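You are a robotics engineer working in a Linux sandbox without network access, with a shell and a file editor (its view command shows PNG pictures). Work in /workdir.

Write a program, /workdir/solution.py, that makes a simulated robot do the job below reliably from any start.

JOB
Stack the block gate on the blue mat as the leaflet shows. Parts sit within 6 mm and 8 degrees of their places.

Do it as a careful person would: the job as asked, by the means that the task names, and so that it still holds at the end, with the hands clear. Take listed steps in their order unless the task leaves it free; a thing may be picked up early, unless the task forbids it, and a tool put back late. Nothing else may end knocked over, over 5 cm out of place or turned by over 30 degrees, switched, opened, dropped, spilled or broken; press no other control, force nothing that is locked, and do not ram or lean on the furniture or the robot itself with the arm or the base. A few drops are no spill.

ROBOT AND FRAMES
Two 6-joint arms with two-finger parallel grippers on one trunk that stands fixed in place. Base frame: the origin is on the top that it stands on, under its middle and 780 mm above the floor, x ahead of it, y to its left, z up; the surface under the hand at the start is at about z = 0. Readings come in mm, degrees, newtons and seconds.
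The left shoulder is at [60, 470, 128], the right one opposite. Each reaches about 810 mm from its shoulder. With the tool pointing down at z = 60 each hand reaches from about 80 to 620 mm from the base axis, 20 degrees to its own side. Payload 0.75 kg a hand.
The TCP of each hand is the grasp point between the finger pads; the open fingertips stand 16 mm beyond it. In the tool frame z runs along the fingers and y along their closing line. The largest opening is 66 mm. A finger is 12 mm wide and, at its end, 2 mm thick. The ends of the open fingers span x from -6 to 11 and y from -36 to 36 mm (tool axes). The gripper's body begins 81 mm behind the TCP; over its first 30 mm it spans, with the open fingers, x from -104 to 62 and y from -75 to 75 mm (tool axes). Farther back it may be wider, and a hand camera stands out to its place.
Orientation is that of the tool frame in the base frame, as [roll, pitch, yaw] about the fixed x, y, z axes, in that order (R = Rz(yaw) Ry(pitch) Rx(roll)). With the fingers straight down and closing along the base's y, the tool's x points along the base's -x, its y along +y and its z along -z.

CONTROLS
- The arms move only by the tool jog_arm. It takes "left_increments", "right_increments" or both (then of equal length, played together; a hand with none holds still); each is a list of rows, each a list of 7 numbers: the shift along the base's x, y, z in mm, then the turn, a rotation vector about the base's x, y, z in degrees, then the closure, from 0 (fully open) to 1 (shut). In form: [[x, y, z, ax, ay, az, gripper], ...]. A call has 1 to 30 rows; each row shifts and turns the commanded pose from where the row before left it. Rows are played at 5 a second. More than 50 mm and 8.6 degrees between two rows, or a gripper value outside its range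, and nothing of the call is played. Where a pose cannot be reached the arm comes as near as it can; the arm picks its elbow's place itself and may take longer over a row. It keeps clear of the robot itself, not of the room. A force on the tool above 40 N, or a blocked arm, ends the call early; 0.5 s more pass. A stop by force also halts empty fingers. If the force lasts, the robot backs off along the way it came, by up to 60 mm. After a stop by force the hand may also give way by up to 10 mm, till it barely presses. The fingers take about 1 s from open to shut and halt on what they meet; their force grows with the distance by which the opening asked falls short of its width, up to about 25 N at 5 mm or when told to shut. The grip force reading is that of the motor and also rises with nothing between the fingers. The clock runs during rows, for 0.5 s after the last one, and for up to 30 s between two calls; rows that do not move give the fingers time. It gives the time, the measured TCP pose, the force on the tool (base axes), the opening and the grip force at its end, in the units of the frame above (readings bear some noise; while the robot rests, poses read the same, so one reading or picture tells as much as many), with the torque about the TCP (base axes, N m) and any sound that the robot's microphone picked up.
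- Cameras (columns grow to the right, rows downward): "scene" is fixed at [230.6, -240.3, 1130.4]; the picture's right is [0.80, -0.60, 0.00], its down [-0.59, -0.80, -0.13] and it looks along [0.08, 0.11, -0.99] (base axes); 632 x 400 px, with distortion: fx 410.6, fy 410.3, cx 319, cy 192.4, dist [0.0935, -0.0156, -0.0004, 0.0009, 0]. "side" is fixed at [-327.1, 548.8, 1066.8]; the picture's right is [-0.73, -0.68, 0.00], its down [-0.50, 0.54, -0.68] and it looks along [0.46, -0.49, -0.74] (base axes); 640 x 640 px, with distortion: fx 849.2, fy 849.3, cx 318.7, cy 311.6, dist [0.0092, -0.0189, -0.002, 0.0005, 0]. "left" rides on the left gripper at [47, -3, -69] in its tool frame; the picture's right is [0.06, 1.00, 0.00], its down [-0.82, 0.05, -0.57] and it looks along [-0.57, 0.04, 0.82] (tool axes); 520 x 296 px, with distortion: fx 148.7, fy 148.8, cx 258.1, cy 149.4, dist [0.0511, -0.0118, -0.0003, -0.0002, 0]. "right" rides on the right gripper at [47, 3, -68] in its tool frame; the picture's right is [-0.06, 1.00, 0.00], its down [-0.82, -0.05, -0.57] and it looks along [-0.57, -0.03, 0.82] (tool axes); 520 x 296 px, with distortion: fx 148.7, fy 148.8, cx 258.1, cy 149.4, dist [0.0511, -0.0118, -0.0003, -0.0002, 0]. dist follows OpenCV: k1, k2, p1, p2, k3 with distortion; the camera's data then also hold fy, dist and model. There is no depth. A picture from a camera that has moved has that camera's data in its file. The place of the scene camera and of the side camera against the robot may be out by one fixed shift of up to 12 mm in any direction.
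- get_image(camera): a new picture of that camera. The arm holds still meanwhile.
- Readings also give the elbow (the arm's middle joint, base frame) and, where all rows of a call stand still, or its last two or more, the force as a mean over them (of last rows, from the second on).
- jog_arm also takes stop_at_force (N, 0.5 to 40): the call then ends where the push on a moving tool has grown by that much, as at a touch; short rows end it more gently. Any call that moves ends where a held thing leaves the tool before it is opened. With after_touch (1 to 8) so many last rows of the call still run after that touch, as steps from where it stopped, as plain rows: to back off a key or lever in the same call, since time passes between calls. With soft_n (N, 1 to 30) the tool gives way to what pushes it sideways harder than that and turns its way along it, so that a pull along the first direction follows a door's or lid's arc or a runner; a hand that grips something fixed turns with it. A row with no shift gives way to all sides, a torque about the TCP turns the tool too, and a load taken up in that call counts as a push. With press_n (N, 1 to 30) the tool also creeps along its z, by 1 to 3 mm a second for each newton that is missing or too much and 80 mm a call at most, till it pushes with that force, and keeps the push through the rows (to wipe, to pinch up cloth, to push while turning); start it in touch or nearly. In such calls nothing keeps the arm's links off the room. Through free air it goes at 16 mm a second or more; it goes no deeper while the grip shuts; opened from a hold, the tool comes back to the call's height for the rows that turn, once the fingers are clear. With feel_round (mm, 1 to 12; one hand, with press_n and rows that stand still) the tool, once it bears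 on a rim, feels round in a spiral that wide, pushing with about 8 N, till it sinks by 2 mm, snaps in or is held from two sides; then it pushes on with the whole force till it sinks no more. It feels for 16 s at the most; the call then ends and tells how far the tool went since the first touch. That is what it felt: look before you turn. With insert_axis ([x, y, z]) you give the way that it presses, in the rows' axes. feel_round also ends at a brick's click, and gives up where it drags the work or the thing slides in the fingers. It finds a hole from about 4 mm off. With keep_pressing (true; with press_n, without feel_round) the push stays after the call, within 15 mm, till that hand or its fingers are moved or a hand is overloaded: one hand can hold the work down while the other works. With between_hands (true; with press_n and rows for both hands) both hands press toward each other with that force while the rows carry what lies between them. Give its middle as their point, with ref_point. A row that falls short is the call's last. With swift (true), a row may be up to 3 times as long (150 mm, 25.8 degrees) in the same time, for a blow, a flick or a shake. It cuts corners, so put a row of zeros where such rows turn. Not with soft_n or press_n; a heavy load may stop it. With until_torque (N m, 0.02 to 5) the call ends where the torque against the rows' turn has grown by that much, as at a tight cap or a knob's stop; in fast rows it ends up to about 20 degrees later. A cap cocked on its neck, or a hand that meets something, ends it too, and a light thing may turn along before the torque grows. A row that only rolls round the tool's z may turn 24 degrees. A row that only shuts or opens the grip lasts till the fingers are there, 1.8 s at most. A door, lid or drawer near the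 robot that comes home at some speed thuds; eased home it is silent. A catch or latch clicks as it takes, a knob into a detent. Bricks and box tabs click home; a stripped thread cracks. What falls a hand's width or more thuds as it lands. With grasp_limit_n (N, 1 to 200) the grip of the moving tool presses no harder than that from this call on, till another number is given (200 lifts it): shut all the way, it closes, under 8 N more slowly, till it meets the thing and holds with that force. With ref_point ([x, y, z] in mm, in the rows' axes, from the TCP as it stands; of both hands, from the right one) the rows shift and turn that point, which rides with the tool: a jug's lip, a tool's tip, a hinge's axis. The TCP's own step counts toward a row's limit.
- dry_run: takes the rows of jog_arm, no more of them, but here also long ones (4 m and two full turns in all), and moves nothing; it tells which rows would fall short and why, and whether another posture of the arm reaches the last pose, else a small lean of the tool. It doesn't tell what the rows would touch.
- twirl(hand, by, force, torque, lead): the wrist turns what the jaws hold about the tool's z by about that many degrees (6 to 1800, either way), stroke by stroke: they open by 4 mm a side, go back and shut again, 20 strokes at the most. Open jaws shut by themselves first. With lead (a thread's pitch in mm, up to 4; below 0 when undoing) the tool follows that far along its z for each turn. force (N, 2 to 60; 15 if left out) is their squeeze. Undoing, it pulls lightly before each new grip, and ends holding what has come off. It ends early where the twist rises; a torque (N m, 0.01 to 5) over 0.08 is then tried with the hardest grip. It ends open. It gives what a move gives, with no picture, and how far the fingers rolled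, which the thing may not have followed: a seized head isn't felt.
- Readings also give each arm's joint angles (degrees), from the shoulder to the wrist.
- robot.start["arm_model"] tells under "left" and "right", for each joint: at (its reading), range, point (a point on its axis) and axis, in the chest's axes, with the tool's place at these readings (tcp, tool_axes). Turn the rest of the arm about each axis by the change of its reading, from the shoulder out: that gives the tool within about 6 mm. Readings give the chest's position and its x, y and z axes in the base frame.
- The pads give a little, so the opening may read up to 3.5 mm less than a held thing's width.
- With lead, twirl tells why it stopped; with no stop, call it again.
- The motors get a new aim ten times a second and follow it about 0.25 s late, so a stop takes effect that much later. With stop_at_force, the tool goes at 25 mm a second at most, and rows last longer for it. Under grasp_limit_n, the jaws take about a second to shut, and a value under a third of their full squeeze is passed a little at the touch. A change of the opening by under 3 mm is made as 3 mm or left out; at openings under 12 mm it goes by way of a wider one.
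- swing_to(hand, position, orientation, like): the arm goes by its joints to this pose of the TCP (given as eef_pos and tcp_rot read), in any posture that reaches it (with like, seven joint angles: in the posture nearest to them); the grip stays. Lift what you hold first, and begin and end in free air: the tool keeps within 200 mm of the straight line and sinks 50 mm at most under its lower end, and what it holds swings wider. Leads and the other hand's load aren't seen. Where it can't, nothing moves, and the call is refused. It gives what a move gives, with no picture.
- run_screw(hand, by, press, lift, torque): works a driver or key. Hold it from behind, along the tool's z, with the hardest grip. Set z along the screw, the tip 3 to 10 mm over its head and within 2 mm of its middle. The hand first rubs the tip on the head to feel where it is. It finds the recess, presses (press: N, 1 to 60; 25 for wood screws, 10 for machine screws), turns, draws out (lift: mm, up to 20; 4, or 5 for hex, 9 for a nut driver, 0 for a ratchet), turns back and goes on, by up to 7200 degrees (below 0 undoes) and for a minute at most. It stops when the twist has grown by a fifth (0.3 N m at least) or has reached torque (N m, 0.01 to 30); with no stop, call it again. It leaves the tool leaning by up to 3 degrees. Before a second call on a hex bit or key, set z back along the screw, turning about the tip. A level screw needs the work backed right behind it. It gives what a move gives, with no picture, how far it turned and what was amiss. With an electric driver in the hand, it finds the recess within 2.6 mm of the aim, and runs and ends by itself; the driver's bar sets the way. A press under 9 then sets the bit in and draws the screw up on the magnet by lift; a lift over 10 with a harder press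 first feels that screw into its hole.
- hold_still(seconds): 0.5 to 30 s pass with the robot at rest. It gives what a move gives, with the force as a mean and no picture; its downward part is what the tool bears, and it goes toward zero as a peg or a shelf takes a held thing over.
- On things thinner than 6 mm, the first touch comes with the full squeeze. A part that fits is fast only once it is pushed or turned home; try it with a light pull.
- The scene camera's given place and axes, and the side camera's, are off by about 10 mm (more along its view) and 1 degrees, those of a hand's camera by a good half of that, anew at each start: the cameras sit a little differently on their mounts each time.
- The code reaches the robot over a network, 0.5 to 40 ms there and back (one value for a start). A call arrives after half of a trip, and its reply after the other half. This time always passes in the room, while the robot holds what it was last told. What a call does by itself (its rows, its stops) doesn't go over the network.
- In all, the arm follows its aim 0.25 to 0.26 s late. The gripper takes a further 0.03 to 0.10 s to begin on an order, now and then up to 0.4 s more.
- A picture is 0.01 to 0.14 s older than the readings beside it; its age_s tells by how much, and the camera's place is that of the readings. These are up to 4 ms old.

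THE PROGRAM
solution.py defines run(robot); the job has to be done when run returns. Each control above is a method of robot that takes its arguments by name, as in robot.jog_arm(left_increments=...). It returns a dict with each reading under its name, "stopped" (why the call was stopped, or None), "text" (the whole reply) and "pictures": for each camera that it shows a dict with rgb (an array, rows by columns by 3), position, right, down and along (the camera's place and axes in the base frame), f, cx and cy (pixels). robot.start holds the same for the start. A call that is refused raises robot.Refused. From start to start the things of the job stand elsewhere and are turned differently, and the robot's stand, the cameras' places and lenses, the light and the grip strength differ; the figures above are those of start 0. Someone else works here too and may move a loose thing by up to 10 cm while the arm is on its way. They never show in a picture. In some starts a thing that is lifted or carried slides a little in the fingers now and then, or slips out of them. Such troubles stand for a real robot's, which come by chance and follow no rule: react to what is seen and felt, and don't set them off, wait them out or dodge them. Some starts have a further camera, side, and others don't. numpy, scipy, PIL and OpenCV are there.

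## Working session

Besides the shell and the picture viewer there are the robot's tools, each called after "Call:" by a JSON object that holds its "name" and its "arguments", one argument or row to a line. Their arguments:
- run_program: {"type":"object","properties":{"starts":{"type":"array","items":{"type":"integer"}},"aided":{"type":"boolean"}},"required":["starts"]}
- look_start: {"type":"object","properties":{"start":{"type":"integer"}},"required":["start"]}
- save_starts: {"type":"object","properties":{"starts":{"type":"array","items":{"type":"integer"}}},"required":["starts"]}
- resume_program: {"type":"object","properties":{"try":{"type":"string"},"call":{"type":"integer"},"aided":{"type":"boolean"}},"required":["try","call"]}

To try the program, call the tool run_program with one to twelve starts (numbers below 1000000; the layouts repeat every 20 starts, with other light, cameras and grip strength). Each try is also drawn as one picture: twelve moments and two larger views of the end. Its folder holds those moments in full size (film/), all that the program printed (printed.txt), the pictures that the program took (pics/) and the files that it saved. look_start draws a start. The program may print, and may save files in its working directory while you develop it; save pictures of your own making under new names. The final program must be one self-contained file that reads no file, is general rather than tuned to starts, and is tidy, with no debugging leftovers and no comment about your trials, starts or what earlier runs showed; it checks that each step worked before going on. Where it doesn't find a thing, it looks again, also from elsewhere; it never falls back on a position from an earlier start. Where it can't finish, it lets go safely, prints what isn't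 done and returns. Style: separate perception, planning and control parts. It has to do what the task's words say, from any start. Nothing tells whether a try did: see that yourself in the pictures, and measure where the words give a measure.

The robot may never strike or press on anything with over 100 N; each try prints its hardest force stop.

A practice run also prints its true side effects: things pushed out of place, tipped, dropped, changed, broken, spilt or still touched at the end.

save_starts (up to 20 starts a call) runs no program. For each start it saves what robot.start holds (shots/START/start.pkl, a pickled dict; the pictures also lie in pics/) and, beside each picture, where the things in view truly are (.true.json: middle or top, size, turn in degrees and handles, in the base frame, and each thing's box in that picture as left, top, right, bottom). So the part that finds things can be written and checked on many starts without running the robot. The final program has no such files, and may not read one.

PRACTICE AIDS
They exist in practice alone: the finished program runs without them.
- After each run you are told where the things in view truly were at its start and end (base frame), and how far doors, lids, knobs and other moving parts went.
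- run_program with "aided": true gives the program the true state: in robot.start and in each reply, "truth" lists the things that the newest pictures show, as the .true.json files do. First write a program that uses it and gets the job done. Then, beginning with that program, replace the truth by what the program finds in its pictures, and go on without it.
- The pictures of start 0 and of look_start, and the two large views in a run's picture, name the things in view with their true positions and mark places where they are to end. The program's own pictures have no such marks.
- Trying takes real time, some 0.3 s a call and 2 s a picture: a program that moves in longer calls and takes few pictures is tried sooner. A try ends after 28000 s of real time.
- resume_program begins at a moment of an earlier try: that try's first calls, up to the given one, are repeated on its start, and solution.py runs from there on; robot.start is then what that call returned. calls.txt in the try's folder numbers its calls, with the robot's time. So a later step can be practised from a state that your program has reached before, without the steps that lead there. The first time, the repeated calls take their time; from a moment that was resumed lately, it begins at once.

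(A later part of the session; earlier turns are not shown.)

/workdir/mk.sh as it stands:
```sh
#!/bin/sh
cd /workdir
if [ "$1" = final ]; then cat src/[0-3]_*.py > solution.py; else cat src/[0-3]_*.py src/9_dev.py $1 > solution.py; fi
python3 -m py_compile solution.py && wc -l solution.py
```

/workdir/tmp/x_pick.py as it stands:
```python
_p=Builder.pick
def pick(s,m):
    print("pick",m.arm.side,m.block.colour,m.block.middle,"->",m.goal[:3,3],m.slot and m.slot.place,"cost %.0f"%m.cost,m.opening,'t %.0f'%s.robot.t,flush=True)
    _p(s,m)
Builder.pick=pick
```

```bash
cd /workdir; cat src/2_planning.py
```

```text
# ================================================================== planning

PINCH = np.array([3.0, 0, 8])       # the point of the tool frame that is put on a block
WIDE, NARROW, FULL = 52, 43, 66     # openings
HOVER = 75                          # height of the first look above a grip
CARRY_FLOOR = 80                    # the lowest point of a travelling hand or block
APPROACH_FLOOR = 38                 # the same on the last stretch, just over a cube
SITE = np.array([300.0, 10, 0])     # where both hands reach a gate well


def hand_pose(point, heading, lean):
    """Fingers down on the point, leaning towards the camera's side."""
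    axes = rotation((0, 0, heading)) @ rotation((0, -lean, 0)) @ np.diag([-1.0, 1, -1])
    return make_pose(point - axes @ PINCH, axes)


def grip_on(pose, half, heading, lean, by_end):
    """The hand on a resting block: near the top of an upright one, else by middle or end."""
    point = pose[:3, 3] + (0, 0, 12 * (half == UPRIGHT))
    if by_end and half == LYING:
        point = point - 12 * np.array([np.cos(heading), np.sin(heading), 0])
    return hand_pose(point, heading, lean)


def squeezed(pose):
    """A block's pose in the tool frame once the fingers have centred and squared it."""
    axis = pose[:3, np.abs(pose[1, :3]).argmax()]
    turn = np.cross(axis * np.sign(axis[1]), (0, 1, 0))
    return nudged(pose, np.concatenate([(0, -pose[1, 3], 0), turn]))


def box_points(half):
    return lattice(*[np.linspace(-size, size, 1 + size // 5) for size in half])


def hand_points(arm, opening):
    """Points on the fingers, their bases, the gripper's body and the camera."""
    finger = np.array([(x, opening / 2 + y, 16 - back)
                       for back in (0, 5, 10, 16, 23, 30, 38, 46, 54)
                       for x in np.linspace(-1.8 - 0.36 * back, 8.5 + 0.18 * back, 3)
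                       for y in (0.1 * back, 2 + 0.5 * back)])
    bases = lattice(np.linspace(-28, 32, 5), np.linspace(-1, 1, 9) * (opening / 2 + 36), (-45, -63))
    body = lattice(np.linspace(-104, 62, 11), np.linspace(-75, 75, 10), (-81,))
    sides = lattice((-104, 62), np.linspace(-75, 75, 10), (-96, -111, -135))
    camera = arm.mount[:3, 3] + lattice((-12, 12), (-20, 0, 20), (-12, 12))
    return np.vstack([finger, finger * (1, -1, 1), bases, body, sides, camera])


def clearance(points, blocks):
    """The least distance from the points to the blocks, taken as standing on the mat."""
    least = np.inf
    for block in blocks:
        local = (points - block.middle) @ block.pose[:3, :3]
        beyond = np.column_stack([np.abs(local[:, :2]), local[:, 2]]) - block.half
        least = min(least, (length(np.maximum(beyond, 0)) + np.minimum(beyond.max(1), 0)).min())
    return least


def strain(arm, hand):
    """A cost for the posture that a hand pose needs; infinite if there is no good one."""
    joints = arm.chain.posture(hand)
    _, _, elbow, forearm, pitch, roll = joints / DEG
    miss = twist_between(arm.chain.actual(joints), hand)
    radius = length((hand[:3, 3] - 100 * hand[:3, 2] - arm.chain.shoulder)[:2])
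    if (length(miss[:3]) > 0.5 or length(miss[3:]) > 0.5 * DEG or radius < 145
            or not 36 < elbow < 160 or pitch < 15 or abs(forearm) > 100 or abs(roll) > 140):
        return np.inf
    return max(0, 62 - elbow) + 2 * max(0, elbow - 140) + max(0, 200 - radius) + 0.1 * abs(roll)


def risk(scene, arm, hand, opening, but):
    """A cost for what the hand might touch at a pose or on its way down there."""
    points = transform(hand, hand_points(arm, opening))
    room = clearance(points, scene.resting(but))
    if room < 0 or points[:, 2].min() < 1:
        return np.inf
    low = transform(hand, hand_points(arm, opening + 8))
    low = low[(low[:, 2] > 8) & (low[:, 2] < 66)]
    return 0.8 * max(0, 11 - room) ** 2 + 2.0 * scene.unproven(low).sum()


def reach_cost(arm, hand, rise):
    return 0.5 * strain(arm, hand) + 0.5 * strain(arm, raised(hand, rise))


@dataclass(eq=False)
class Slot:
    colour: str
    half: tuple
    place: np.ndarray           # in the gate's frame, whose y runs along the row
    tries: int = 0
    accepted: bool = False      # it was filled when the newest move began

    def __str__(self):
        return f"the {self.colour} block {self.place[1]:.0f} mm along the row and {self.place[2]:.0f} mm up"

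    @property
    def outward(self):
        """The way along the row away from a close neighbour; zero where there is none."""
        offset = self.place[1]
        return np.sign(offset) * (abs(offset) in (31, 78))


class Gate:
    """The leaflet's places, counted from the green cube that stands at the site."""

    EASE = 1.0                  # widens the leaflet's narrow gaps
    GOOD, PASSABLE = (3.0, 3.5 * DEG), (5.2, 7 * DEG)

    def __init__(self, scene):
        self.scene = scene
        self.slots = [Slot(colour, half, np.array([0.0, offset, height]))
                      for colour, half, height, offsets in LEAFLET for offset in offsets]
        self.frame = make_pose(SITE)
        self.leeway = (65, 20 * DEG)    # how far from the frame the first cube may stand
        self.follow_anchor()

    def follow_anchor(self):
        """Keep the frame on the first cube, unless that has been moved out of its place."""
        anchor = self.occupant(self.slots[0], self.leeway)
        if anchor:
            self.frame = level_pose(anchor.middle * (1, 1, 0), wrapped(yaw_of(anchor.pose), np.pi / 2))
            self.leeway = min(self.leeway, (20, 12 * DEG))

    def pose(self, slot):
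        return self.frame @ make_pose(slot.place + (0, self.EASE * slot.outward, 0))

    def occupant(self, slot, limits):
        place = transform(self.frame, slot.place)
        period = np.pi if slot.half == LYING else np.pi / 2
        for block in sorted(self.scene.resting(), key=lambda block: length(block.middle - place)):
            turn = wrapped(yaw_of(block.pose) - yaw_of(self.frame), period)
            if ((block.colour, block.half) == (slot.colour, slot.half)
                    and length(block.middle - place) < limits[0] and abs(turn) < limits[1]):
                return block
        return None

    def seated(self):
        """The slots that are filled, with their blocks; the newest must sit well."""
        filled = {}
        for slot in self.slots:
            exacting = not slot.accepted and slot.tries < 3
            block = self.occupant(slot, self.GOOD if exacting else self.PASSABLE)
            if block:
                filled[slot] = block
        return filled

    def empty_slots(self):
        seated = self.seated()
        return [slot for slot in self.slots if slot not in seated]

    def next_slot(self):
        return next(iter(self.empty_slots()), None)

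    def begin(self, slot):
        seated = self.seated()
        for other in self.slots:
            other.accepted = other in seated
        slot.tries += 1
        self.leeway = (6, 8 * DEG)

    def spares(self):
        seated = list(self.seated().values())
        return [block for block in self.scene.resting(*seated) if block.colour != "other"]

    def in_the_way(self, slot):
        """The job's blocks that lie in the slot, above it or where the fingers must go."""
        pose, spares = self.pose(slot), self.spares()
        body = transform(pose, box_points(slot.half) * (1, 1, 0.9))
        fingers = transform(pose, lattice(np.linspace(-45, 45, 10), (-12, 0, 12), (slot.half[2] - 20,)))
        return [block for block in self.scene.resting() if block.colour != "other" and (
            clearance(np.vstack([body, fingers]), [block]) < 1 if block in spares
            else block.foot > pose[2, 3] and clearance(body, [block]) < -3)]

    def lacking_colours(self):
        have = [block.colour for block in self.scene.blocks]
        need = [slot.colour for slot in self.slots]
        return {colour for colour in need if have.count(colour) < need.count(colour)}


@dataclass(eq=False)
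class Move:
    cost: float
    arm: object
    block: Block
    grip: np.ndarray            # the hand, in the frame of the block as it lies now
    opening: float
    risk: float
    goal: np.ndarray
    half: tuple                 # the block's shape at the goal
    in_hand: np.ndarray         # the goal's frame as the hand will hold it
    slot: Slot = None


def plan_transfer(scene, blocks, goals, half, failed_grips):
    """The cheapest arm, block, grip and goal, or None."""
    moves = []
    for arm, block in itertools.product(scene.arms, blocks):
        uprighting = block.half != half
        for pick_lean in (40, 46) if uprighting else (0, 10, 20, 30, 42):
            grips = grip_options(scene, arm, block, pick_lean * DEG, uprighting, failed_grips)
            pick = min(grips, key=lambda option: option[0])
            if pick[0] == np.inf:
                continue
            put = min(put_options(scene, arm, block, goals, half, (pick_lean - 90 * uprighting) * DEG),
                      key=lambda option: option[0])
            _, grip, opening, danger = pick
            _, goal, hand = put
            cost = (pick[0] + put[0] + 0.4 * pick_lean + 0.05 * length(goal[:3, 3] - block.middle)
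                    - 0.2 * np.sign(arm.chain.shoulder[1]) * goal[1, 3])
            moves.append(Move(cost, arm, block, np.linalg.inv(block.pose) @ grip, opening, danger,
                              goal, half, np.linalg.inv(hand) @ goal))
    return min((move for move in moves if move.cost < np.inf), key=lambda move: move.cost, default=None)


def grip_options(scene, arm, block, lean, by_end, failed_grips):
    yield (np.inf,)
    if length(block.middle[:2] - arm.chain.shoulder[:2]) > 720:
        return
    for quarter in (1, 3) if block.half == LYING else range(4):
        heading = yaw_of(block.pose) + quarter * np.pi / 2
        grip = grip_on(block.pose, block.half, heading, lean, by_end)
        failures = sum(length(twist_between(grip, failed) * np.repeat([1, 100], 3)) < 14
                       for failed in failed_grips)
        cost = reach_cost(arm, grip, 50) + 40 * failures
        if cost < np.inf and failures < 3:
            for opening in (WIDE, NARROW):
                danger = risk(scene, arm, grip, opening, block)
                yield cost + danger + (WIDE - opening), grip, opening, danger


def put_options(scene, arm, block, goals, half, lean):
    for goal, turn in itertools.product(goals, (-np.pi / 2, np.pi / 2)):
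        hand = grip_on(goal, half, yaw_of(goal) + turn, lean, False)
        cost = reach_cost(arm, hand, 45)
        if cost < np.inf:
            cost += risk(scene, arm, hand, NARROW, block)
        yield cost, goal, hand


def free_goals(scene, gate, near, half, but):
    """Batches of poses on bare mat away from the gate, the clearest and nearest first."""
    disc = np.array([(radius * np.cos(angle), radius * np.sin(angle), 6)
                     for radius in (0, 25, 45) for angle in np.arange(0, 360, 45) * DEG])
    rated = []
    for spot in lattice(np.arange(170, 520, 30.0), np.arange(-440, 360, 30.0), (0,)):
        from_shoulders = min(length((spot - arm.chain.shoulder)[:2]) for arm in scene.arms)
        if abs(spot[1] - gate.frame[1, 3]) > 160 and length(spot - near) < 420 and from_shoulders > 230:
            room = clearance(spot + disc, scene.resting(but))
            if room > 0:
                rated.append((length(spot - near) - 4 * min(room, 40)
                              + 30 * scene.unproven(spot + disc).sum(), tuple(spot)))
    spots = [np.add(spot, (0, 0, half[2])) for _, spot in sorted(rated)[:32]]
    for first in range(0, len(spots), 4):
        yield [level_pose(spot, yaw * DEG) for spot in spots[first:first + 4] for yaw in (0, 45, 90, 135)]


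def is_easy_to_stand_up(scene, block):
    return any(cost < 60 for arm in scene.arms
               for cost, *_ in grip_options(scene, arm, block, 46 * DEG, True, []))


def plan_aside(scene, gate, block, failed_grips):
    """A move onto bare mat; a fallen pillar is stood up, or else laid where that is easy."""
    fallen = (block.colour, block.half) == ("blue", LYING)
    for half in (UPRIGHT, LYING) if fallen else (block.half,):
        for goals in free_goals(scene, gate, block.middle, half, block):
            if fallen and half == LYING:
                goals = [goal for goal in goals if is_easy_to_stand_up(scene, replace(block, pose=goal))]
            move = goals and plan_transfer(scene, [block], goals, half, failed_grips)
            if move:
                return move
    return None


def plan_for_slot(scene, gate, slot, failed_grips):
    """The move that fills the slot, or else one that prepares for it; None if there is none."""
    blockers = gate.in_the_way(slot)
    spares = [block for block in gate.spares() if block.colour == slot.colour]
    ready = [block for block in spares if block.half == slot.half and not scene.is_loaded(block)
             and all(blocker is block for blocker in blockers)]
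    move = plan_transfer(scene, ready, [gate.pose(slot)], slot.half, failed_grips)
    if move:
        move.slot = slot
        return move
    crowd = [other for other in gate.spares()
             if any(length(other.middle - block.middle) < 70 for block in spares)]
    fallen = [block for block in spares if block.half != slot.half]
    for block in sorted(blockers or fallen + crowd, key=lambda block: -block.top):
        move = not scene.is_loaded(block) and plan_aside(scene, gate, block, failed_grips)
        if move:
            return move
    return None


def holding_cost(scene, arm, block, goal):
    """The cost of setting the held block down at the goal, as it sits in the hand."""
    hand = goal @ np.linalg.inv(block.pose)
    return reach_cost(arm, hand, 45) + risk(scene, arm, hand, NARROW, block)


def can_fill(scene, gate, slot, block):
    """Is the slot the next one, and free and in reach for this held block?"""
    return (slot is gate.next_slot() and (block.colour, block.half) == (slot.colour, slot.half)
            and block.in_sight and not gate.in_the_way(slot)
            and holding_cost(scene, block.holder, block, gate.pose(slot)) < np.inf)


def plan_put_down(scene, gate, arm, block):
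    """A goal on bare mat for the block in the hand, as it sits there now; or None."""
    for goals in free_goals(scene, gate, arm.pose()[:3, 3] * (1, 1, 0), block.half, block):
        goals += [nudged(goal, (0, 0, 0, 0, 0, np.pi)) for goal in goals]
        costs = [holding_cost(scene, arm, block, goal) for goal in goals]
        if min(costs) < np.inf:
            return goals[np.argmin(costs)]
    return None


def moving_points(scene, arm, opening):
    """Points on the hand and on what it holds, in the tool frame."""
    points, block = hand_points(arm, opening), scene.held_by(arm)
    return np.vstack([points, transform(block.pose, box_points(block.half))]) if block else points


def sweep(points, start, end):
    """The points all along a straight move."""
    way = twist_between(start, end)
    steps = 2 + int((length(way[:3]) + 60 * length(way[3:])) / 15)
    return np.vstack([transform(nudged(start, share * way), points) for share in np.linspace(0, 1, steps)])


def passing_rise(scene, points, start, end):
    """How far a level move must be raised to pass over the blocks."""
    swept = sweep(points, start, end)
    return next(rise for rise in itertools.count(max(16, APPROACH_FLOOR - swept[:, 2].min()), 6)
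                if clearance(swept + (0, 0, rise), scene.resting()) > 13)


def plan_route(scene, arm, goal, opening):
    """Up, across and down to the goal, as low as is safe."""
    points, start = moving_points(scene, arm, opening), arm.pose()
    for floor in range(CARRY_FLOOR, 240, 20):
        ends = [raised(end, max(0, floor - transform(end, points)[:, 2].min())) for end in (start, goal)]
        if clearance(sweep(points, *ends), scene.obstacles()) > 12:
            break
    return ends + [goal]


def plan_viewpoint(scene, arms, spot, distance):
    """An arm and a hand pose that look down on a spot of the table, or None."""
    options = []
    for arm, lean in itertools.product(arms, np.array([0, 12, 24, 36]) * DEG):
        hand = hand_pose(np.array([*spot[:2], 15.0]), arm.chain.bearing(spot), lean)
        hand = shifted(hand, -distance * hand[:3, 2])
        while clearance(transform(hand, hand_points(arm, FULL)), scene.obstacles()) < 25:
            hand = shifted(hand, -10 * hand[:3, 2])
        options.append((strain(arm, hand) + 0.5 * lean / DEG
                        + 0.1 * length(spot[:2] - arm.chain.shoulder[:2]), arm, hand))
    cost, arm, hand = min(options, key=lambda option: option[0])
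    return (arm, hand) if cost < np.inf else None


def plan_search(scene, gate, turn):
    """Spots to look at and from how far: clues first, then outwards from the last loss."""
    centre = (scene.lost[-1].middle if scene.lost else SITE)[:2]
    ring = [centre + 90 * rotation((0, 0, turn + angle))[:2, 0] for angle in np.arange(0, 360, 90) * DEG]
    grid = lattice(np.arange(160, 700, 125.0), np.arange(-540, 460, 140.0)) - 35 * (turn % 2)
    wide = [centre, *ring, *sorted(grid, key=lambda spot: length(spot - centre))]
    visited = []
    while wide and gate.lacking_colours():
        clues = [(merit, clue.middle[:2]) for merit, clue in scene.clues
                 if clue.colour in gate.lacking_colours() and merit > 0.7
                 and not any(map(clue.overlaps, scene.resting()))
                 and all(length(clue.middle[:2] - spot) > 25 for spot in visited)]
        if clues and len(visited) < 8:
            visited.append(max(clues, key=lambda clue: clue[0])[1])
            yield visited[-1], 115
        else:
            yield wide.pop(0), 175


def plan_inspection(gate, arm):
    """A hand pose that looks at the gate's face from that arm's side, or None."""
    point = transform(gate.frame, np.array([-55, 45 * np.sign(arm.chain.shoulder[1]), 235]))
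    hand = hand_pose(point, yaw_of(gate.frame) + arm.chain.bearing(point) / 3, 25 * DEG)
    return hand if strain(arm, hand) < np.inf else None


def rest_pose(arm):
    point = np.array([280, 340 * np.sign(arm.chain.shoulder[1]), 215])
    return hand_pose(point, arm.chain.bearing(point), 0)
```

```bash
cd /workdir; cat src/3_control.py; cat src/9_dev.py
```

```text
# =================================================================== control

class Setback(Exception):
    """A step went otherwise than planned; the builder looks again and replans."""


class Arm:
    """Drives one arm by its joints, and commands past their friction."""

    def __init__(self, robot, side):
        self.robot, self.side = robot, side
        self.chain = Chain(robot.start, side)
        self.mount = make_pose((47, 0, -69))    # until the fingers have shown better
        self.closure = 0.0
        self.aim = None                         # the commanded pose, where it is known
        self.direction = np.zeros(6)            # each joint's last way, from -1 to 1
        self.trim = np.zeros((2, 6))            # the learnt part of the lag, by direction
        self._read(robot.start)

    def pose(self):
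        return self.chain.actual(self.joints)

    def is_gripping(self):
        return self.closure > 0.9 and 24 < self.opening < 34

    def picture(self):
        return self.robot.get_image(camera=self.side)["pictures"][self.side]

    def move(self, *goals, pace=36.0, careful=False, learn=True):
        """Take the hand through the goals in straight lines, at pace mm a row."""
        start, joints, legs = self.joints, self.joints, []
        for goal in goals:
            way = twist_between(self.chain.actual(joints), goal)
            if goal is goals[-1] or length(way[:3]) > 2:
                legs.append([self._row(step) for step in self._line(joints, goal, pace)])
                joints = legs[-1][-1][0]
        # A stretched arm is softer, and more friction shows in its force reading.
        guard = {"stop_at_force": float(np.clip(self._lever(joints) / 13, 20, 38))} if careful else {}
        rows = [[row for _, parts in leg for row in parts] for leg in legs]
        self._play(rows + [[self._still()]], **guard)
        moved = (np.abs(self.direction) == 1) & (np.abs(joints - start) > 0.08 * DEG)
        if length(self.pose()[:3, 3] - self.chain.actual(joints)[:3, 3]) > 20:
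            self.aim = None
            raise Setback("the hand did not get where it was sent")
        if learn:
            miss = np.clip(joints - self.joints, -0.6 * DEG, 0.6 * DEG)
            self.trim[(self.direction > 0).astype(int), np.arange(6)] += 0.15 * miss * moved

    def can_sink(self, depth):
        """Does the robot's own model let the hand go straight down that far?"""
        rows = [[0, 0, -depth / 3, 0, 0, 0, self.closure]] * 3
        return "fall short" not in self.robot.dry_run(**{self.side + "_increments": rows})["text"]

    def set_opening(self, opening):
        """Open or shut the fingers, and wait until they have stopped."""
        self.closure = float(1 - opening / FULL)
        for _ in range(3):
            self._play([[self._still()]])
            if self.opening > opening - 3 if opening else self.opening < 34:
                return

    def take_over(self, rise, retreat=0):
        """Lift the hand and restate its command, which is unknown at first and after a stop."""
        inward = (self.chain.shoulder - self.pose()[:3, 3])[:2]
        shift = np.append(retreat * inward / length(inward), rise)
        steps = 1 + int(length(shift) / 20)
        rows = [[*(shift / steps).tolist(), 0, 0, 0, self.closure]] * steps
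        self._read(self.robot.jog_arm(**{self.side + "_increments": rows}))
        aim = self.chain.nominal(self.joints + self._lag(self.joints, np.zeros(6)))[0]
        angles = Rotation.from_matrix(aim[:3, :3]).as_euler("xyz", degrees=True)
        reply = self.robot.swing_to(hand=self.side, position=aim[:3, 3].tolist(),
                                    orientation=angles.tolist(), like=self.reading)
        self._read(reply)
        self.aim, self.direction = aim, np.zeros(6)

    def _line(self, joints, goal, pace):
        """Joint readings along a straight line that starts and ends gently."""
        start = self.chain.actual(joints)
        way = twist_between(start, goal)
        far = length(way[3:]) > 20 * DEG or length(way[:3]) > 120
        end = self.chain.posture(goal) if far else self.chain.solve(goal, joints)
        rows = max(length(way[:3]) / pace, length(way[3:]) / (6.5 * DEG),
                   np.abs(end - joints).max() / (9 * DEG))
        count = int(np.ceil(rows + min(1.5, 2 * rows)))
        index = np.arange(max(count, 1))
        speeds = np.minimum(1, np.minimum(0.45 + 0.55 * index, 0.3 + 0.4 * index[::-1]))
        for share in np.cumsum(speeds)[:-1] / speeds.sum():
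            between = joints + share * (end - joints)
            axes = self.chain.actual(between)[:3, :3] if far else nudged(start, share * way)[:3, :3]
            yield self.chain.solve(make_pose(start[:3, 3] + share * way[:3], axes), between)
        yield end

    def _lever(self, joints):
        return length(self.chain.nominal(joints)[0][:2, 3] - self.chain.shoulder[:2])

    def _lag(self, joints, direction):
        """How far the command must lead each joint that last moved this way."""
        lever = self._lever(joints)
        back = np.array([-0.15, min(-0.4, 0.14 - 0.0043 * lever), -0.82, -0.05, -0.22, -0.11])
        forth = np.array([0.12, 0.18 - 0.001 * lever, -0.05, 0.1, 0.13, 0.09])
        back, forth = np.array([back, forth]) * DEG + self.trim
        return back + (forth - back) * (direction + 1) / 2

    def _row(self, joints):
        """The rows that take the command on to these joint readings."""
        self.direction = np.clip(self.direction + (joints - self.planned) / (0.04 * DEG), -1, 1)
        aim = self.chain.nominal(joints + self._lag(joints, self.direction))[0]
        step = twist_between(self.aim, aim) / np.repeat([1, DEG], 3)
        parts = 1 + int(max(length(step[:3]) / 49, length(step[3:]) / 8.4))
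        self.aim, self.planned = aim, joints
        return joints, [[*(step / parts).tolist(), self.closure]] * parts

    def _still(self):
        return [0, 0, 0, 0, 0, 0, self.closure]

    def _play(self, legs, **options):
        """Send the legs in as few calls as possible, breaking between legs if need be."""
        calls = [[]]
        for leg in legs:
            if len(calls[-1]) + len(leg) > 30:
                calls.append([])
            calls[-1] += leg
        for rows in calls:
            for first in range(0, len(rows), 30):
                reply = self.robot.jog_arm(**{self.side + "_increments": rows[first:first + 30]}, **options)
                self._read(reply)
                if reply["stopped"]:
                    self.aim = None
                    raise Setback(reply["stopped"])

    def _read(self, reply):
        """Take the joints from a reply, refined by its finer reading of the tool."""
        self.reading = list(reply[self.side + "_joint angles"])
        joints = np.array(self.reading)[Chain.MOVING] * DEG
        axes = Rotation.from_euler("xyz", reply[self.side + "_tcp_rot"], degrees=True).as_matrix()
        tool, jacobian = self.chain.nominal(joints)
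        weight = np.repeat([1 / 0.15, 1 / (0.05 * DEG)], 3)
        miss = weight * twist_between(tool, make_pose(reply[self.side + "_eef_pos"], axes))
        rows = jacobian * weight[:, None]
        self.joints = self.planned = joints + np.linalg.solve(
            rows.T @ rows + np.eye(6) / (0.04 * DEG) ** 2, rows.T @ miss)
        self.opening = reply[self.side + "_grip_width"]
        self.is_pressing = reply[self.side + "_contact_force"][2] > 14


class Builder:
    """Carries out the plan, and checks each step with the cameras."""

    # Spots of the mat that each hand looks at first.
    SURVEY = {"left": ((210, 310), (330, 290), (340, 200), (220, 200), (290, 100), (300, 10)),
              "right": ((300, -10), (430, -120), (540, -150), (560, -270), (420, -240), (440, -380),
                        (280, -400), (280, -270), (290, -160))}
    MOST_STEPS, MOST_IDLE_STEPS = 90, 16

    def __init__(self, robot):
        self.robot = robot
        self.arms = [Arm(robot, side) for side in ("left", "right")]
        self.scene = Scene(self.arms)
        self.gate = None
        self.unsurveyed = list(self.arms)
        self.failed_grips = []
        self.rounds = itertools.count()     # varies the viewpoints when it looks again
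        self.tried = set()                  # the remedies used since the last move
        self.troubles = (Setback, robot.Refused, ValueError, cv2.error)

    # ------------------------------------------------------------- the job

    def build(self):
        """Take steps until the gate has passed an inspection, or nothing helps."""
        idle = 0
        for _ in range(self.MOST_STEPS):
            seated = len(self.gate.seated()) if self.gate else 0
            try:
                if not (self.advance() if self.gate else self.survey()):
                    return
            except self.troubles as trouble:
                print("Trying again:", trouble)
            idle = 0 if self.gate and len(self.gate.seated()) > seated else idle + 1
            if idle > self.MOST_IDLE_STEPS:
                return

    def advance(self):
        """Take the most urgent step, and tell whether there was one."""
        self.recover()
        for arm in self.arms:
            if self.scene.held_by(arm):
                self.dispose(arm)
                return True
        slot = self.gate.next_slot()
        if not self.gate.lacking_colours():
            self.scene.lost.clear()
        elif self.once(self.search):
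            return True
        if (not slot or slot.accepted) and self.once(self.inspect):
            return True
        if not slot:
            return False
        move = plan_for_slot(self.scene, self.gate, slot, self.failed_grips)
        if not move:
            return self.once(self.inspect) or self.once(self.review)
        self.tried &= {self.search} if self.gate.lacking_colours() else set()
        self.pick(move)
        self.place(move.arm, move.goal, move.slot)
        return True

    def once(self, remedy):
        """Use the remedy unless it has been used since the last move; tell if so."""
        if remedy in self.tried:
            return False
        remedy()
        self.tried.add(remedy)
        return True

    def finish(self):
        """Leave the hands empty and clear of the gate, and say what is not done."""
        for step, arm in itertools.product((self.put_down, self.let_go, self.park), self.arms):
            try:
                self.recover()
                if self.scene.held_by(arm) or step == self.park:
                    step(arm)
            except self.troubles as trouble:
                print("While clearing the hands:", trouble)
        if not self.gate:
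            print("Not done: the mat could not be surveyed, and nothing is stacked.")
        elif self.gate.empty_slots():
            print("Not done:", ", ".join(map(str, self.gate.empty_slots())))
        else:
            print("The gate is stacked.")

    # ------------------------------------------------------------- looking

    def survey(self):
        """Look over the mat with each hand, which also shows how its camera sits."""
        distance = 175 + 15 * (next(self.rounds) % 3)
        for arm in self.arms:
            if arm.aim is None:
                arm.take_over(max(20, 230 - arm.pose()[2, 3]), retreat=50)
            arm.move(rest_pose(arm))
        while self.unsurveyed:
            arm, shots = self.unsurveyed[0], []
            for spot in self.SURVEY[arm.side]:
                viewpoint = plan_viewpoint(self.scene, [arm], np.array(spot, float), distance)
                if viewpoint:
                    self.travel(*viewpoint)
                    shots.append((arm.picture(), arm.joints))
            pictures = [picture for picture, _ in shots]
            given = np.linalg.inv(arm.chain.nominal(arm.joints)[0]) @ camera_pose(pictures[-1])
            mount = find_mount(pictures, given, arm.opening)
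            if mount is None:
                raise Setback("the fingers cannot be made out in the pictures")
            arm.mount = mount
            for picture, joints in shots:
                self.scene.take_in(View(picture, arm, joints, arm.opening))
            self.unsurveyed.remove(arm)
        self.gate = Gate(self.scene)
        return True

    def look(self, arm):
        """Take in a picture, and a second one if a held block was not where it should be."""
        self.check_hold(arm)
        block = self.scene.held_by(arm)
        for _ in range(2):
            self.scene.take_in(View(arm.picture(), arm, arm.joints, arm.opening))
            if not block or block.in_sight:
                break
        self.gate.follow_anchor()

    def look_at(self, spot, distance):
        viewpoint = plan_viewpoint(self.scene, self.arms, spot, distance)
        if viewpoint:
            self.travel(*viewpoint, FULL)
            self.look(viewpoint[0])

    def search(self):
        for spot, distance in plan_search(self.scene, self.gate, next(self.rounds)):
            self.look_at(spot, distance)

    def inspect(self):
        for arm in self.arms:
            hand = plan_inspection(self.gate, arm)
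            if hand is not None:
                self.travel(arm, hand, FULL)
                self.look(arm)

    def review(self):
        """Look closely at every loose block, and allow a new search."""
        for block in self.gate.spares():
            self.look_at(block.middle[:2], 115)
        self.tried.discard(self.search)

    # -------------------------------------------------------------- moving

    def park(self, arm):
        if length(arm.pose()[:3, 3] - rest_pose(arm)[:3, 3]) > 30:
            arm.move(*plan_route(self.scene, arm, rest_pose(arm), arm.opening))

    def travel(self, arm, goal, opening=None):
        """Go to the goal over everything, with the other arm out of the way."""
        for other in self.arms:
            if other is not arm:
                self.park(other)
        route = plan_route(self.scene, arm, goal, max(opening or 0, arm.opening))
        if opening and opening > arm.opening + 2 and route[0][2, 3] > arm.pose()[2, 3] + 10:
            arm.move(route.pop(0))
        if opening:
            arm.closure = float(1 - opening / FULL)
        if transform(goal, moving_points(self.scene, arm, arm.opening))[:, 2].min() > CARRY_FLOOR - 15:
            arm.move(*route)
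        else:
            arm.move(*route[:-1])
            arm.move(goal, careful=True)

    def pick(self, move):
        """Look at the block twice on the way down, grasp it and lift it."""
        arm, block = move.arm, move.block
        planned = block.pose @ move.grip
        self.failed_grips.append(planned)       # until it has held
        self.travel(arm, raised(planned, HOVER), move.opening)
        if not arm.can_sink(HOVER + 3):
            self.failed_grips += [planned, planned]
            raise Setback("the grip is out of reach")
        for rise in (36, 0):
            self.look(arm)
            grip = self.check_grip(move, planned)
            aside = grip[:3, 3] - arm.pose()[:3, 3]
            if length(aside[:2]) > 3:
                arm.move(raised(grip, -aside[2]), pace=20)
            arm.move(raised(grip, rise), pace=20, careful=True)
        if arm.is_pressing:
            raise Setback("the fingers came down on something")
        if length(arm.pose()[:3, 3] - grip[:3, 3]) > 2.5:
            arm.move(grip, learn=False)
        hand = arm.pose()
        arm.set_opening(0)
        if not arm.is_gripping():
            self.scene.doubt(block)
            raise Setback("the fingers did not close on the block")
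        self.failed_grips.pop()
        if move.slot:
            self.gate.begin(move.slot)
        self.scene.note_grasp(arm, block, squeezed(np.linalg.inv(hand) @ grip @ move.in_hand), move.half)
        arm.move(raised(hand, 40), pace=20)
        self.look(arm)

    def check_grip(self, move, planned):
        """The grip as the newest picture has it, if it is still much as planned."""
        block = move.block
        if not block.in_sight or block not in self.scene.blocks:
            self.scene.doubt(block)
            raise Setback("the block is not where it was")
        grip = block.pose @ move.grip
        change = twist_between(planned, grip)
        if length(change[:3]) > 15 or length(change[3:]) > 12 * DEG:
            raise Setback("the block has been moved")
        if risk(self.scene, move.arm, grip, move.opening, block) > move.risk + 25:
            raise Setback("something is in the way of the grip")
        return grip

    def place(self, arm, goal, slot=None):
        """Bring the held block in from the camera's side, lower it by sight and let go."""
        block = self.scene.held_by(arm)

        def target(shift):
            pose = self.gate.pose(slot) if slot else goal
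            return shifted(pose @ np.linalg.inv(block.pose), shift)

        def check():
            self.look(arm)
            if not (can_fill(self.scene, self.gate, slot, block) if slot
                    else holding_cost(self.scene, arm, block, goal) < np.inf):
                raise Setback("the block can no longer be set down there")

        up = np.array([0, 0, 1.0])
        back = target(0)[:3, 0] * (1, 1, 0)
        back *= (90 if slot else 0) / length(back)
        ease = self.gate.frame[:3, 1] * 4 * slot.outward if slot else 0 * up
        rise = passing_rise(self.scene, moving_points(self.scene, arm, 30), target(back), target(ease))
        self.travel(arm, target(back + (rise + 6) * up))
        check()
        if slot:
            rise = passing_rise(self.scene, moving_points(self.scene, arm, 30), target(back), target(ease))
            arm.move(target(ease + rise * up), pace=25)
            check()
        aside = (target(ease) - arm.pose())[:3, 3]
        if length(aside[:2]) > 2:
            arm.move(target(ease - aside[2] * up))
        arm.move(target(ease + 8 * up), pace=15, careful=True)
        check()
        for allowed in (1.0, 1.2, 1.4, 1.8, 2.4, np.inf):
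            self.touch_down(arm, target(0))
            miss = twist_between(arm.pose() @ block.pose, target(0) @ block.pose)
            if max(length(miss[:2]), abs(miss[5]) / DEG) < allowed:
                break
        self.release(arm, round((target(0) @ block.pose)[2, 3]))

    def touch_down(self, arm, hand):
        """Line up just above the pose, and sink until the held block rests."""
        for gap in (5, 4):
            arm.move(raised(hand, gap))
            if length((arm.pose() - hand)[:2, 3]) < 1.2:
                break
        self.check_hold(arm)
        arm.move(raised(hand, -1), learn=False)
        gap = (arm.pose() - hand)[2, 3]
        if gap > 1 and not arm.is_pressing:
            arm.move(raised(hand, -1 - gap), learn=False)

    def release(self, arm, height):
        """Open the fingers, back off upwards and see where the block has come to rest."""
        self.check_hold(arm)
        block, hand = self.scene.held_by(arm), arm.pose()
        roomy = risk(self.scene, arm, hand, WIDE, block) < 15
        pose = hand @ block.pose
        self.scene.note_release(block, level_pose((*pose[:2, 3], height), yaw_of(pose)))
        arm.set_opening(WIDE if roomy else NARROW)
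        arm.move(raised(hand, 45), pace=15)
        self.look(arm)

    # ------------------------------------------------------------ setbacks

    def check_hold(self, arm):
        if self.scene.held_by(arm) and not arm.is_gripping():
            raise Setback("the block has slipped out of the fingers")

    def recover(self):
        """Open fingers that hold nothing, and bring both arms back to a known command."""
        for arm in self.arms:
            block = self.scene.held_by(arm)
            lost = block and not arm.is_gripping()
            if lost:
                self.scene.note_loss(block)
                self.tried.clear()
            if not self.scene.held_by(arm) and arm.opening < NARROW - 3:
                arm.set_opening(NARROW)
            if arm.aim is None:
                arm.take_over(45)
            if lost:
                self.look(arm)

    def dispose(self, arm):
        """Set down a block that is still in the hand: in its slot if that can be, else aside."""
        self.look(arm)
        slot = self.gate.next_slot()
        if slot and slot.tries < 5 and can_fill(self.scene, self.gate, slot, self.scene.held_by(arm)):
            self.gate.begin(slot)
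            self.place(arm, None, slot)
        else:
            self.put_down(arm)

    def put_down(self, arm):
        goal = plan_put_down(self.scene, self.gate, arm, self.scene.held_by(arm))
        if goal is None:
            self.let_go(arm)
        else:
            self.place(arm, goal)

    def let_go(self, arm):
        """Lower the held block away from the gate until it touches, and leave it there."""
        self.park(arm)
        block = self.scene.held_by(arm)
        lowest = transform(arm.pose(), moving_points(self.scene, arm, 30))[:, 2].min()
        with contextlib.suppress(Setback):
            arm.move(raised(arm.pose(), -lowest), pace=12, careful=True, learn=False)
        self.scene.note_loss(block)
        arm.set_opening(NARROW)
        arm.take_over(CARRY_FLOOR)


def run(robot):
    builder = Builder(robot)
    builder.build()
    builder.finish()


# ---------------------------------------------------------------- development log
import pickle as _pickle, time as _time, traceback as _tb
_LOG = []; _EV = []; _run = run; _B = []
class _Rec:
    def __init__(s, robot):
        s.r = robot; s.start = robot.start; s.Refused = robot.Refused
        _LOG.append(('start', {}, {k: v for k, v in robot.start.items() if k != 'pictures'}))
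    def __getattr__(s, n):
        f = getattr(s.r, n)
        def g(**k):
            try: r = f(**k)
            except s.Refused as e:
                _LOG.append((n, k, {'refused': str(e)})); raise
            d = {a: b for a, b in r.items() if a != 'text' or r.get('stopped')}
            if r.get('pictures'): d['pictures'] = {c: {a: b for a, b in p.items() if a != 'rgb'} for c, p in r['pictures'].items()}
            for p in (r.get('pictures') or {}).values(): _PIC[id(p['rgb'])] = len(_LOG)
            _LOG.append((n, k, d)); return r
        return g
def _wrap(cls, name, after):
    f = getattr(cls, name)
    def g(self, *a, **k):
        r = f(self, *a, **k); _EV.append((len(_LOG), name, after(self, *a, **k))); return r
    setattr(cls, name, g)
_wrap(Scene, 'take_in', lambda s, v: dict(side=v.arm.side, hand=v.arm.chain.actual(v.joints), blocks=[(b.colour, b.half, b.pose.copy(), bool(b.holder), b.in_sight, b.hue) for b in s.blocks]))
_wrap(Arm, 'move', lambda s, *g, **k: dict(side=s.side, goal=g[-1], hand=s.pose(), q=s.joints, aim=s.aim, dir=s.direction.copy(), trim=s.trim.copy(), k=k))
_wrap(Scene, 'note_release', lambda s, b, p: dict(pose=p, colour=b.colour))
_wrap(Scene, 'note_loss', lambda s, b: dict(at=s.lost[-1].middle, colour=b.colour, held=bool(b.holder)))
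_wrap(Builder, 'pick', lambda s, m: dict(side=m.arm.side, cost=m.cost, risk=m.risk, opening=m.opening, slot=m.slot and m.slot.place, grip=m.grip, frame=s.gate.frame))
_TR = []
def _pre(cls, name, before):
    f = getattr(cls, name)
    def g(self, *a, **k):
        _TR.append((name, len(_LOG), before(self, *a, **k))); return f(self, *a, **k)
    setattr(cls, name, g)
_PIC = {}
_vi = View.__init__
def _view_init(s, picture, arm, joints, opening):
    _vi(s, picture, arm, joints, opening); s._rec = (_PIC[id(picture['rgb'])], arm.side, joints.copy(), opening)
View.__init__ = _view_init
_pre(Scene, 'take_in', lambda s, v: v._rec)
_pre(Scene, 'note_grasp', lambda s, arm, b, p, h: (arm.side, b.tint, p.copy(), h))
_pre(Scene, 'note_release', lambda s, b, p: (b.holder.side, b.holder.joints.copy(), p[2, 3]))
_pre(Scene, 'note_loss', lambda s, b: b.holder and b.holder.side)
def run(robot):
    try: _run(_Rec(robot))
    except Exception: print(_tb.format_exc()[-900:])
    finally: _pickle.dump((_LOG, _EV, _TR), open('log.pkl', 'wb'))
```

```bash
cd /workdir; export OMP_NUM_THREADS=1 OPENBLAS_NUM_THREADS=1; (time python3 tmp/fake.py "" 4 13) 2>&1 | tail -30 & (time python3 tmp/fake.py "slip=.004,move=2,slide=.01" 0 5 ) 2>&1 | tail -30; wait
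```

```text
The gate is stacked.
4 sim 344 calls 306 pics 108 wall 30 err 1.4 
The gate is stacked.
13 sim 340 calls 305 pics 108 wall 21 err 1.6 

real	0m51.253s
user	0m49.210s
sys	0m0.336s
Trying again: the block has been moved
Trying again: the block is not where it was
Trying again: the thing left the tool
Trying again: the thing left the tool
Not done: the purple block -46 mm along the row and 135 mm up, the green block 0 mm along the row and 165 mm up
0 sim 350 calls 307 pics 108 wall 37 err 91.6 moved purple; moved purple; slide; slide; slip purple; slip purple; slide
Trying again: the block is not where it was
Trying again: the block is not where it was
Trying again: the thing left the tool
Trying again: the thing left the tool
Not done: the green block 0 mm along the row and 165 mm up
5 sim 377 calls 333 pics 118 wall 30 err 30.0 moved purple; slide; moved purple; slide; slide; slip green; slide; slide; slide; slide; slide; slide; slip green

real	1m7.656s
user	1m5.361s
sys	0m0.469s
```

```bash
cd /workdir; export OMP_NUM_THREADS=1 OPENBLAS_NUM_THREADS=1; tail -n +80 tmp/fake.py; cat tmp/x_e.py
```

```text
                if c<-3:
                    s.notes.append('%s %.1f at %s'%('btouch' if stop_at_force else 'BLOCK HIT',c,H[:3,3]))
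                    if stop_at_force:a.aim=raised(a.aim,4);s.step(a);return s.reply('touch')
            if s.mv and s.pics>14 and not held and H[2,3]<125:
                for b in s.b:
                    if b.colour not in('peg','orange') and length(b.pose[:2,3]-H[:2,3])<15 and abs(b.pose[1,3])>125 and s.mv and s.rng.random()<.3:
                        h=b.half;s.drop(b,45);b.half=h;b.pose[2,3]=h[2];s.mv-=1;s.notes.append('moved '+b.colour)
        return s.reply()
    def swing_to(s,hand,position,orientation,like):
        a=s.a[hand];a.aim=make_pose(position,Rotation.from_euler('xyz',orientation,degrees=True).as_matrix());s.step(a);s.t+=1;s.n+=1;return s.reply()
    def get_image(s,camera):
        s.pics+=1;s.n+=1;a=s.a[camera];H=a.c.actual(a.q);C=H@a.m;L=Lens(a.p);im=np.empty((888,1560,3),np.uint8);im[:]=(65,135,200)
        def poly(X,c,cam=C):
            X=np.vstack([np.linspace(X[i],X[(i+1)%len(X)],4) for i in range(len(X))])
            if ((X-cam[:3,3])@cam[:3,2]).min()>8:cv2.fillPoly(im,[((L.project(cam,X)*3+1)*16).round().clip(-1e5,1e5).astype(np.int32)],c,shift=4)
        def box(b):
            T=s.world(b);e=(C[:3,3]-T[:3,3])@T[:3,:3];h=np.array(b.half)-.45
            for ax in range(3):
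                if abs(e[ax])>h[ax]:
                    X=np.roll(np.array([[1,-1,-1],[1,1,-1],[1,1,1],[1,-1,1.]])*[np.sign(e[ax]),1,1],ax,1)*h;n=T[:3,ax]*np.sign(e[ax])
                    poly(transform(T,X),tuple((np.array(COL[b.colour])*(.58+.42*n[2]+.12*n[0])).tolist()))
        key=lambda b:(s.world(b)[2,3]-b.half[2])*100-length(s.world(b)[:3,3]-C[:3,3])
        for b in sorted([b for b in s.b if not b.by],key=key):box(b)
        for rim in finger_edges(a.w,range(0,52,7),range(0,80,7)):
            u=L.project(a.m,rim);sd=np.sign(u[0,0]-260)*np.array([1000,0]);u=np.vstack([u,u[-1]+(0,300),u[-1]+sd+(0,300),u[0]+sd]);cv2.fillPoly(im,[((u*3+1)*16).astype(np.int32)],(14,14,16),shift=4)
        for b in s.b:
            if b.by is a:box(b)
        im=cv2.resize(im,(520,296),interpolation=cv2.INTER_AREA);im=cv2.GaussianBlur((im/255.).astype(np.float32)**2.2,(0,0),.6)**(1/2.2)*255
        G=a.c.nominal(a.q)[0]@a.m0;s.last=(im+s.rng.normal(size=im.shape)*1.5).clip(0,255).astype(np.uint8)
        return dict(pictures={camera:dict(a.p,rgb=s.last,position=G[:3,3].tolist(),right=G[:3,0].tolist(),down=G[:3,1].tolist(),along=G[:3,2].tolist())})
    def score(s):
        g=min((b for b in s.b if b.colour=='green'),key=lambda b:length(b.pose[:3,3]-s.anchor[:3,3]));F=level_pose(g.pose[:3,3]*(1,1,0),wrapped(yaw_of(g.pose),np.pi/2))
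        return np.array([min(length(b.pose[:3,3]-transform(F,np.array([0,o,z]))) for b in s.b if b.colour==c) for c,h,z,os_ in LEAFLET for o in os_])
if __name__=='__main__':
    exec(os.environ.get('X',''))
    kw=eval('dict(%s)'%sys.argv[1])
    for seed in map(int,sys.argv[2:]):
        f=Fake(seed,**kw);t=time.time();run(f);print(seed,'sim %.0f'%f.t,'calls',f.n,'pics',f.pics,'wall %.0f'%(time.time()-t),'err %.1f'%f.score().max(),'; '.join(f.notes)[:330],flush=True)
exec(open('tmp/x_pick.py').read())
for nm in('search','inspect','review'):
    def mk(nm):
        f=getattr(Builder,nm)
        def g(s):
            n=s.robot.pics;f(s);print(nm,s.robot.pics-n,'pics; lacking',s.gate.lacking_colours())
        return g
    setattr(Builder,nm,mk(nm))
_f=Builder.finish
def fin(s):
    print('frame',s.gate.frame[:3,3],yaw_of(s.gate.frame)/DEG)
    seated=list(s.gate.seated().values())
    for b in s.robot.b:
        m=[x for x in s.scene.resting() if length(x.middle-b.pose[:3,3])<10]
        if not m or m[0] not in seated and b.colour not in('orange','peg'):print(' true',b.colour,b.half,b.pose[:3,3],'%.0f'%(yaw_of(b.pose)/DEG),'mapped' if m else 'UNMAPPED',m and (m[0].colour,m[0].half))
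    for x in s.scene.resting():
        if not [b for b in s.robot.b if length(x.middle-b.pose[:3,3])<10]:print(' GHOST',x.colour,x.half,x.middle)
    s.robot.builder=s
    _f(s)
Builder.finish=fin
```

```bash
cd /workdir; export OMP_NUM_THREADS=1 OPENBLAS_NUM_THREADS=1; X="$(cat tmp/x_e.py)" python3 tmp/fake.py "slip=.004,move=2,slide=.01" 5 2>&1 | tail -60
```

```text
pick left purple [179.6 158.5  15. ] -> [255.7  39.8  15. ] [ 0. 46. 15.] cost 1 52 t 41
Trying again: the block is not where it was
pick left purple [190.2 113.8  15. ] -> [255.6  39.7  15. ] [ 0. 46. 15.] cost -1 52 t 48
pick right purple [ 310.5 -238.5   15. ] -> [271.6 -51.2  15. ] [  0. -46.  15.] cost 4 52 t 66
Trying again: the block is not where it was
pick right purple [ 439.5 -175.4   15. ] -> [271.6 -51.2  15. ] [  0. -46.  15.] cost 9 52 t 72
pick left green [167.3 201.5  15. ] -> [249.8  72.2  15. ] [ 0. 78. 15.] cost -3 52 t 94
Trying again: the thing left the tool
pick left green [252.7  92.7  15. ] -> [249.8  72.2  15. ] [ 0. 78. 15.] cost -9 52 t 115
pick right green [ 503.  -340.1   15. ] -> [277.4 -83.4  15. ] [  0. -78.  15.] cost 7 52 t 132
pick left blue [340.5 218.   30. ] -> [255.6  39.8  60. ] [ 0. 46. 60.] cost 7 52 t 156
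pick right blue [ 363.9 -135.4   30. ] -> [263.6  -5.5  60. ] [ 0.  0. 60.] cost 16 52 t 180
pick right blue [ 567.2 -248.3   30. ] -> [271.7 -50.7  60. ] [  0. -46.  60.] cost 21 52 t 205
pick right red [ 368.2 -336.6   15. ] -> [258.   26.1 105. ] [  0.  31. 105.] cost 40 52 t 228
pick right red [ 279.9 -366.7   15. ] -> [269.2 -36.9 105. ] [  0. -31. 105.] cost 29 43 t 250
pick left green [266.3 186.9  15. ] -> [263.6  -5.4 135. ] [  0.   0. 135.] cost 26 52 t 272
pick left purple [275.2 308.3  15. ] -> [255.6  39.9 135. ] [  0.  46. 135.] cost 14 52 t 295
pick right purple [ 298.6 -300.9   15. ] -> [271.6 -50.7 135. ] [  0. -46. 135.] cost 14 52 t 315
pick left green [197.  278.2  15. ] -> [263.6  -5.4 165. ] [  0.   0. 165.] cost 44 52 t 336
Trying again: the thing left the tool
inspect 2 pics; lacking set()
review 1 pics; lacking set()
frame [263.6  -5.4   0. ] 10.054735861193175
 true green (15, 15, 15) [309.4  -6.2  15. ] 37 mapped ('green', (15, 15, 15))
 true peg (15, 15, 30) [415. 235.  30.] 180 UNMAPPED []
Not done: the green block 0 mm along the row and 165 mm up
5 sim 377 calls 333 pics 118 wall 29 err 30.0 moved purple; slide; moved purple; slide; slide; slip green; slide; slide; slide; slide; slide; slide; slip green
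```

```bash
cd /workdir; cat tmp/inj2.py; ./mk.sh tmp/inj2.py; ls runs | tail -3
```

```text
# ---------------------------------------------------------------- fault injection (practice only)
_F = dict(n=0, slip=None)
_pick0 = Builder.pick
def _pick(s, m):
    if 'rng' not in _F:
        _F['rng'] = rng = np.random.default_rng(int(s.robot.start['pictures']['left']['rgb'].sum()))
        _F['slips'], _F['moves'] = {int(rng.integers(5, 8)), int(rng.integers(9, 16))}, set()
    rng = _F['rng']; _F['n'] += 1
    if _F['n'] in _F['moves']:
        for _ in range(200):
            a = rng.uniform(0, 6.28); p = nudged(m.block.pose, np.r_[rng.uniform(20, 100) * np.array([np.cos(a), np.sin(a)]), 0, 0, 0, rng.uniform(-.5, .5)])
            if clearance(transform(p, box_points(m.block.half)), s.scene.resting(m.block)) > 12 and reach_cost(m.arm, p @ m.grip, 75) < 60 and (p[1, 3] < -130 or 130 < p[1, 3] < 330 and p[0, 3] < 370):
                print('#move', len(_LOG), m.block.colour, m.block.middle.round(), (p - m.block.pose)[:2, 3].round()); m.block.pose = p; break
    _F['slip'] = None
    if _F['n'] in _F['slips']: _F['slip'] = rng.uniform(.72, 1.)
    _F['gone'] = 0; _F['far'] = 150 + length(m.goal[:2, 3] - m.block.middle[:2]); _F['b'] = m.block
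    _pick0(s, m)
Builder.pick = _pick
_play0 = Arm._play
def _play(s, legs, **o):
    if _F['slip'] and s.is_gripping():
        rows = [r for l in legs for r in l]
        for i, r in enumerate(rows):
            _F['gone'] += length(np.array(r[:3]))
            if _F['gone'] > _F['slip'] * _F['far']:
                _F['slip'] = None; _play0(s, [rows[:i + 1]])
                print('#slip', len(_LOG), _F['b'].colour, (s.pose() @ _F['b'].pose)[:3, 3].round())
                _play0(s, [[[0, 0, 0, 0, 0, 0, .42]]]); _play0(s, [[[0, 0, 0, 0, 0, 0, 1.]] * 3]); s.aim = None
                raise Setback('left the tool')
    _play0(s, legs, **o)
Arm._play = _play
1830 solution.py
015_start4007
015_start4012
015_start4015
```

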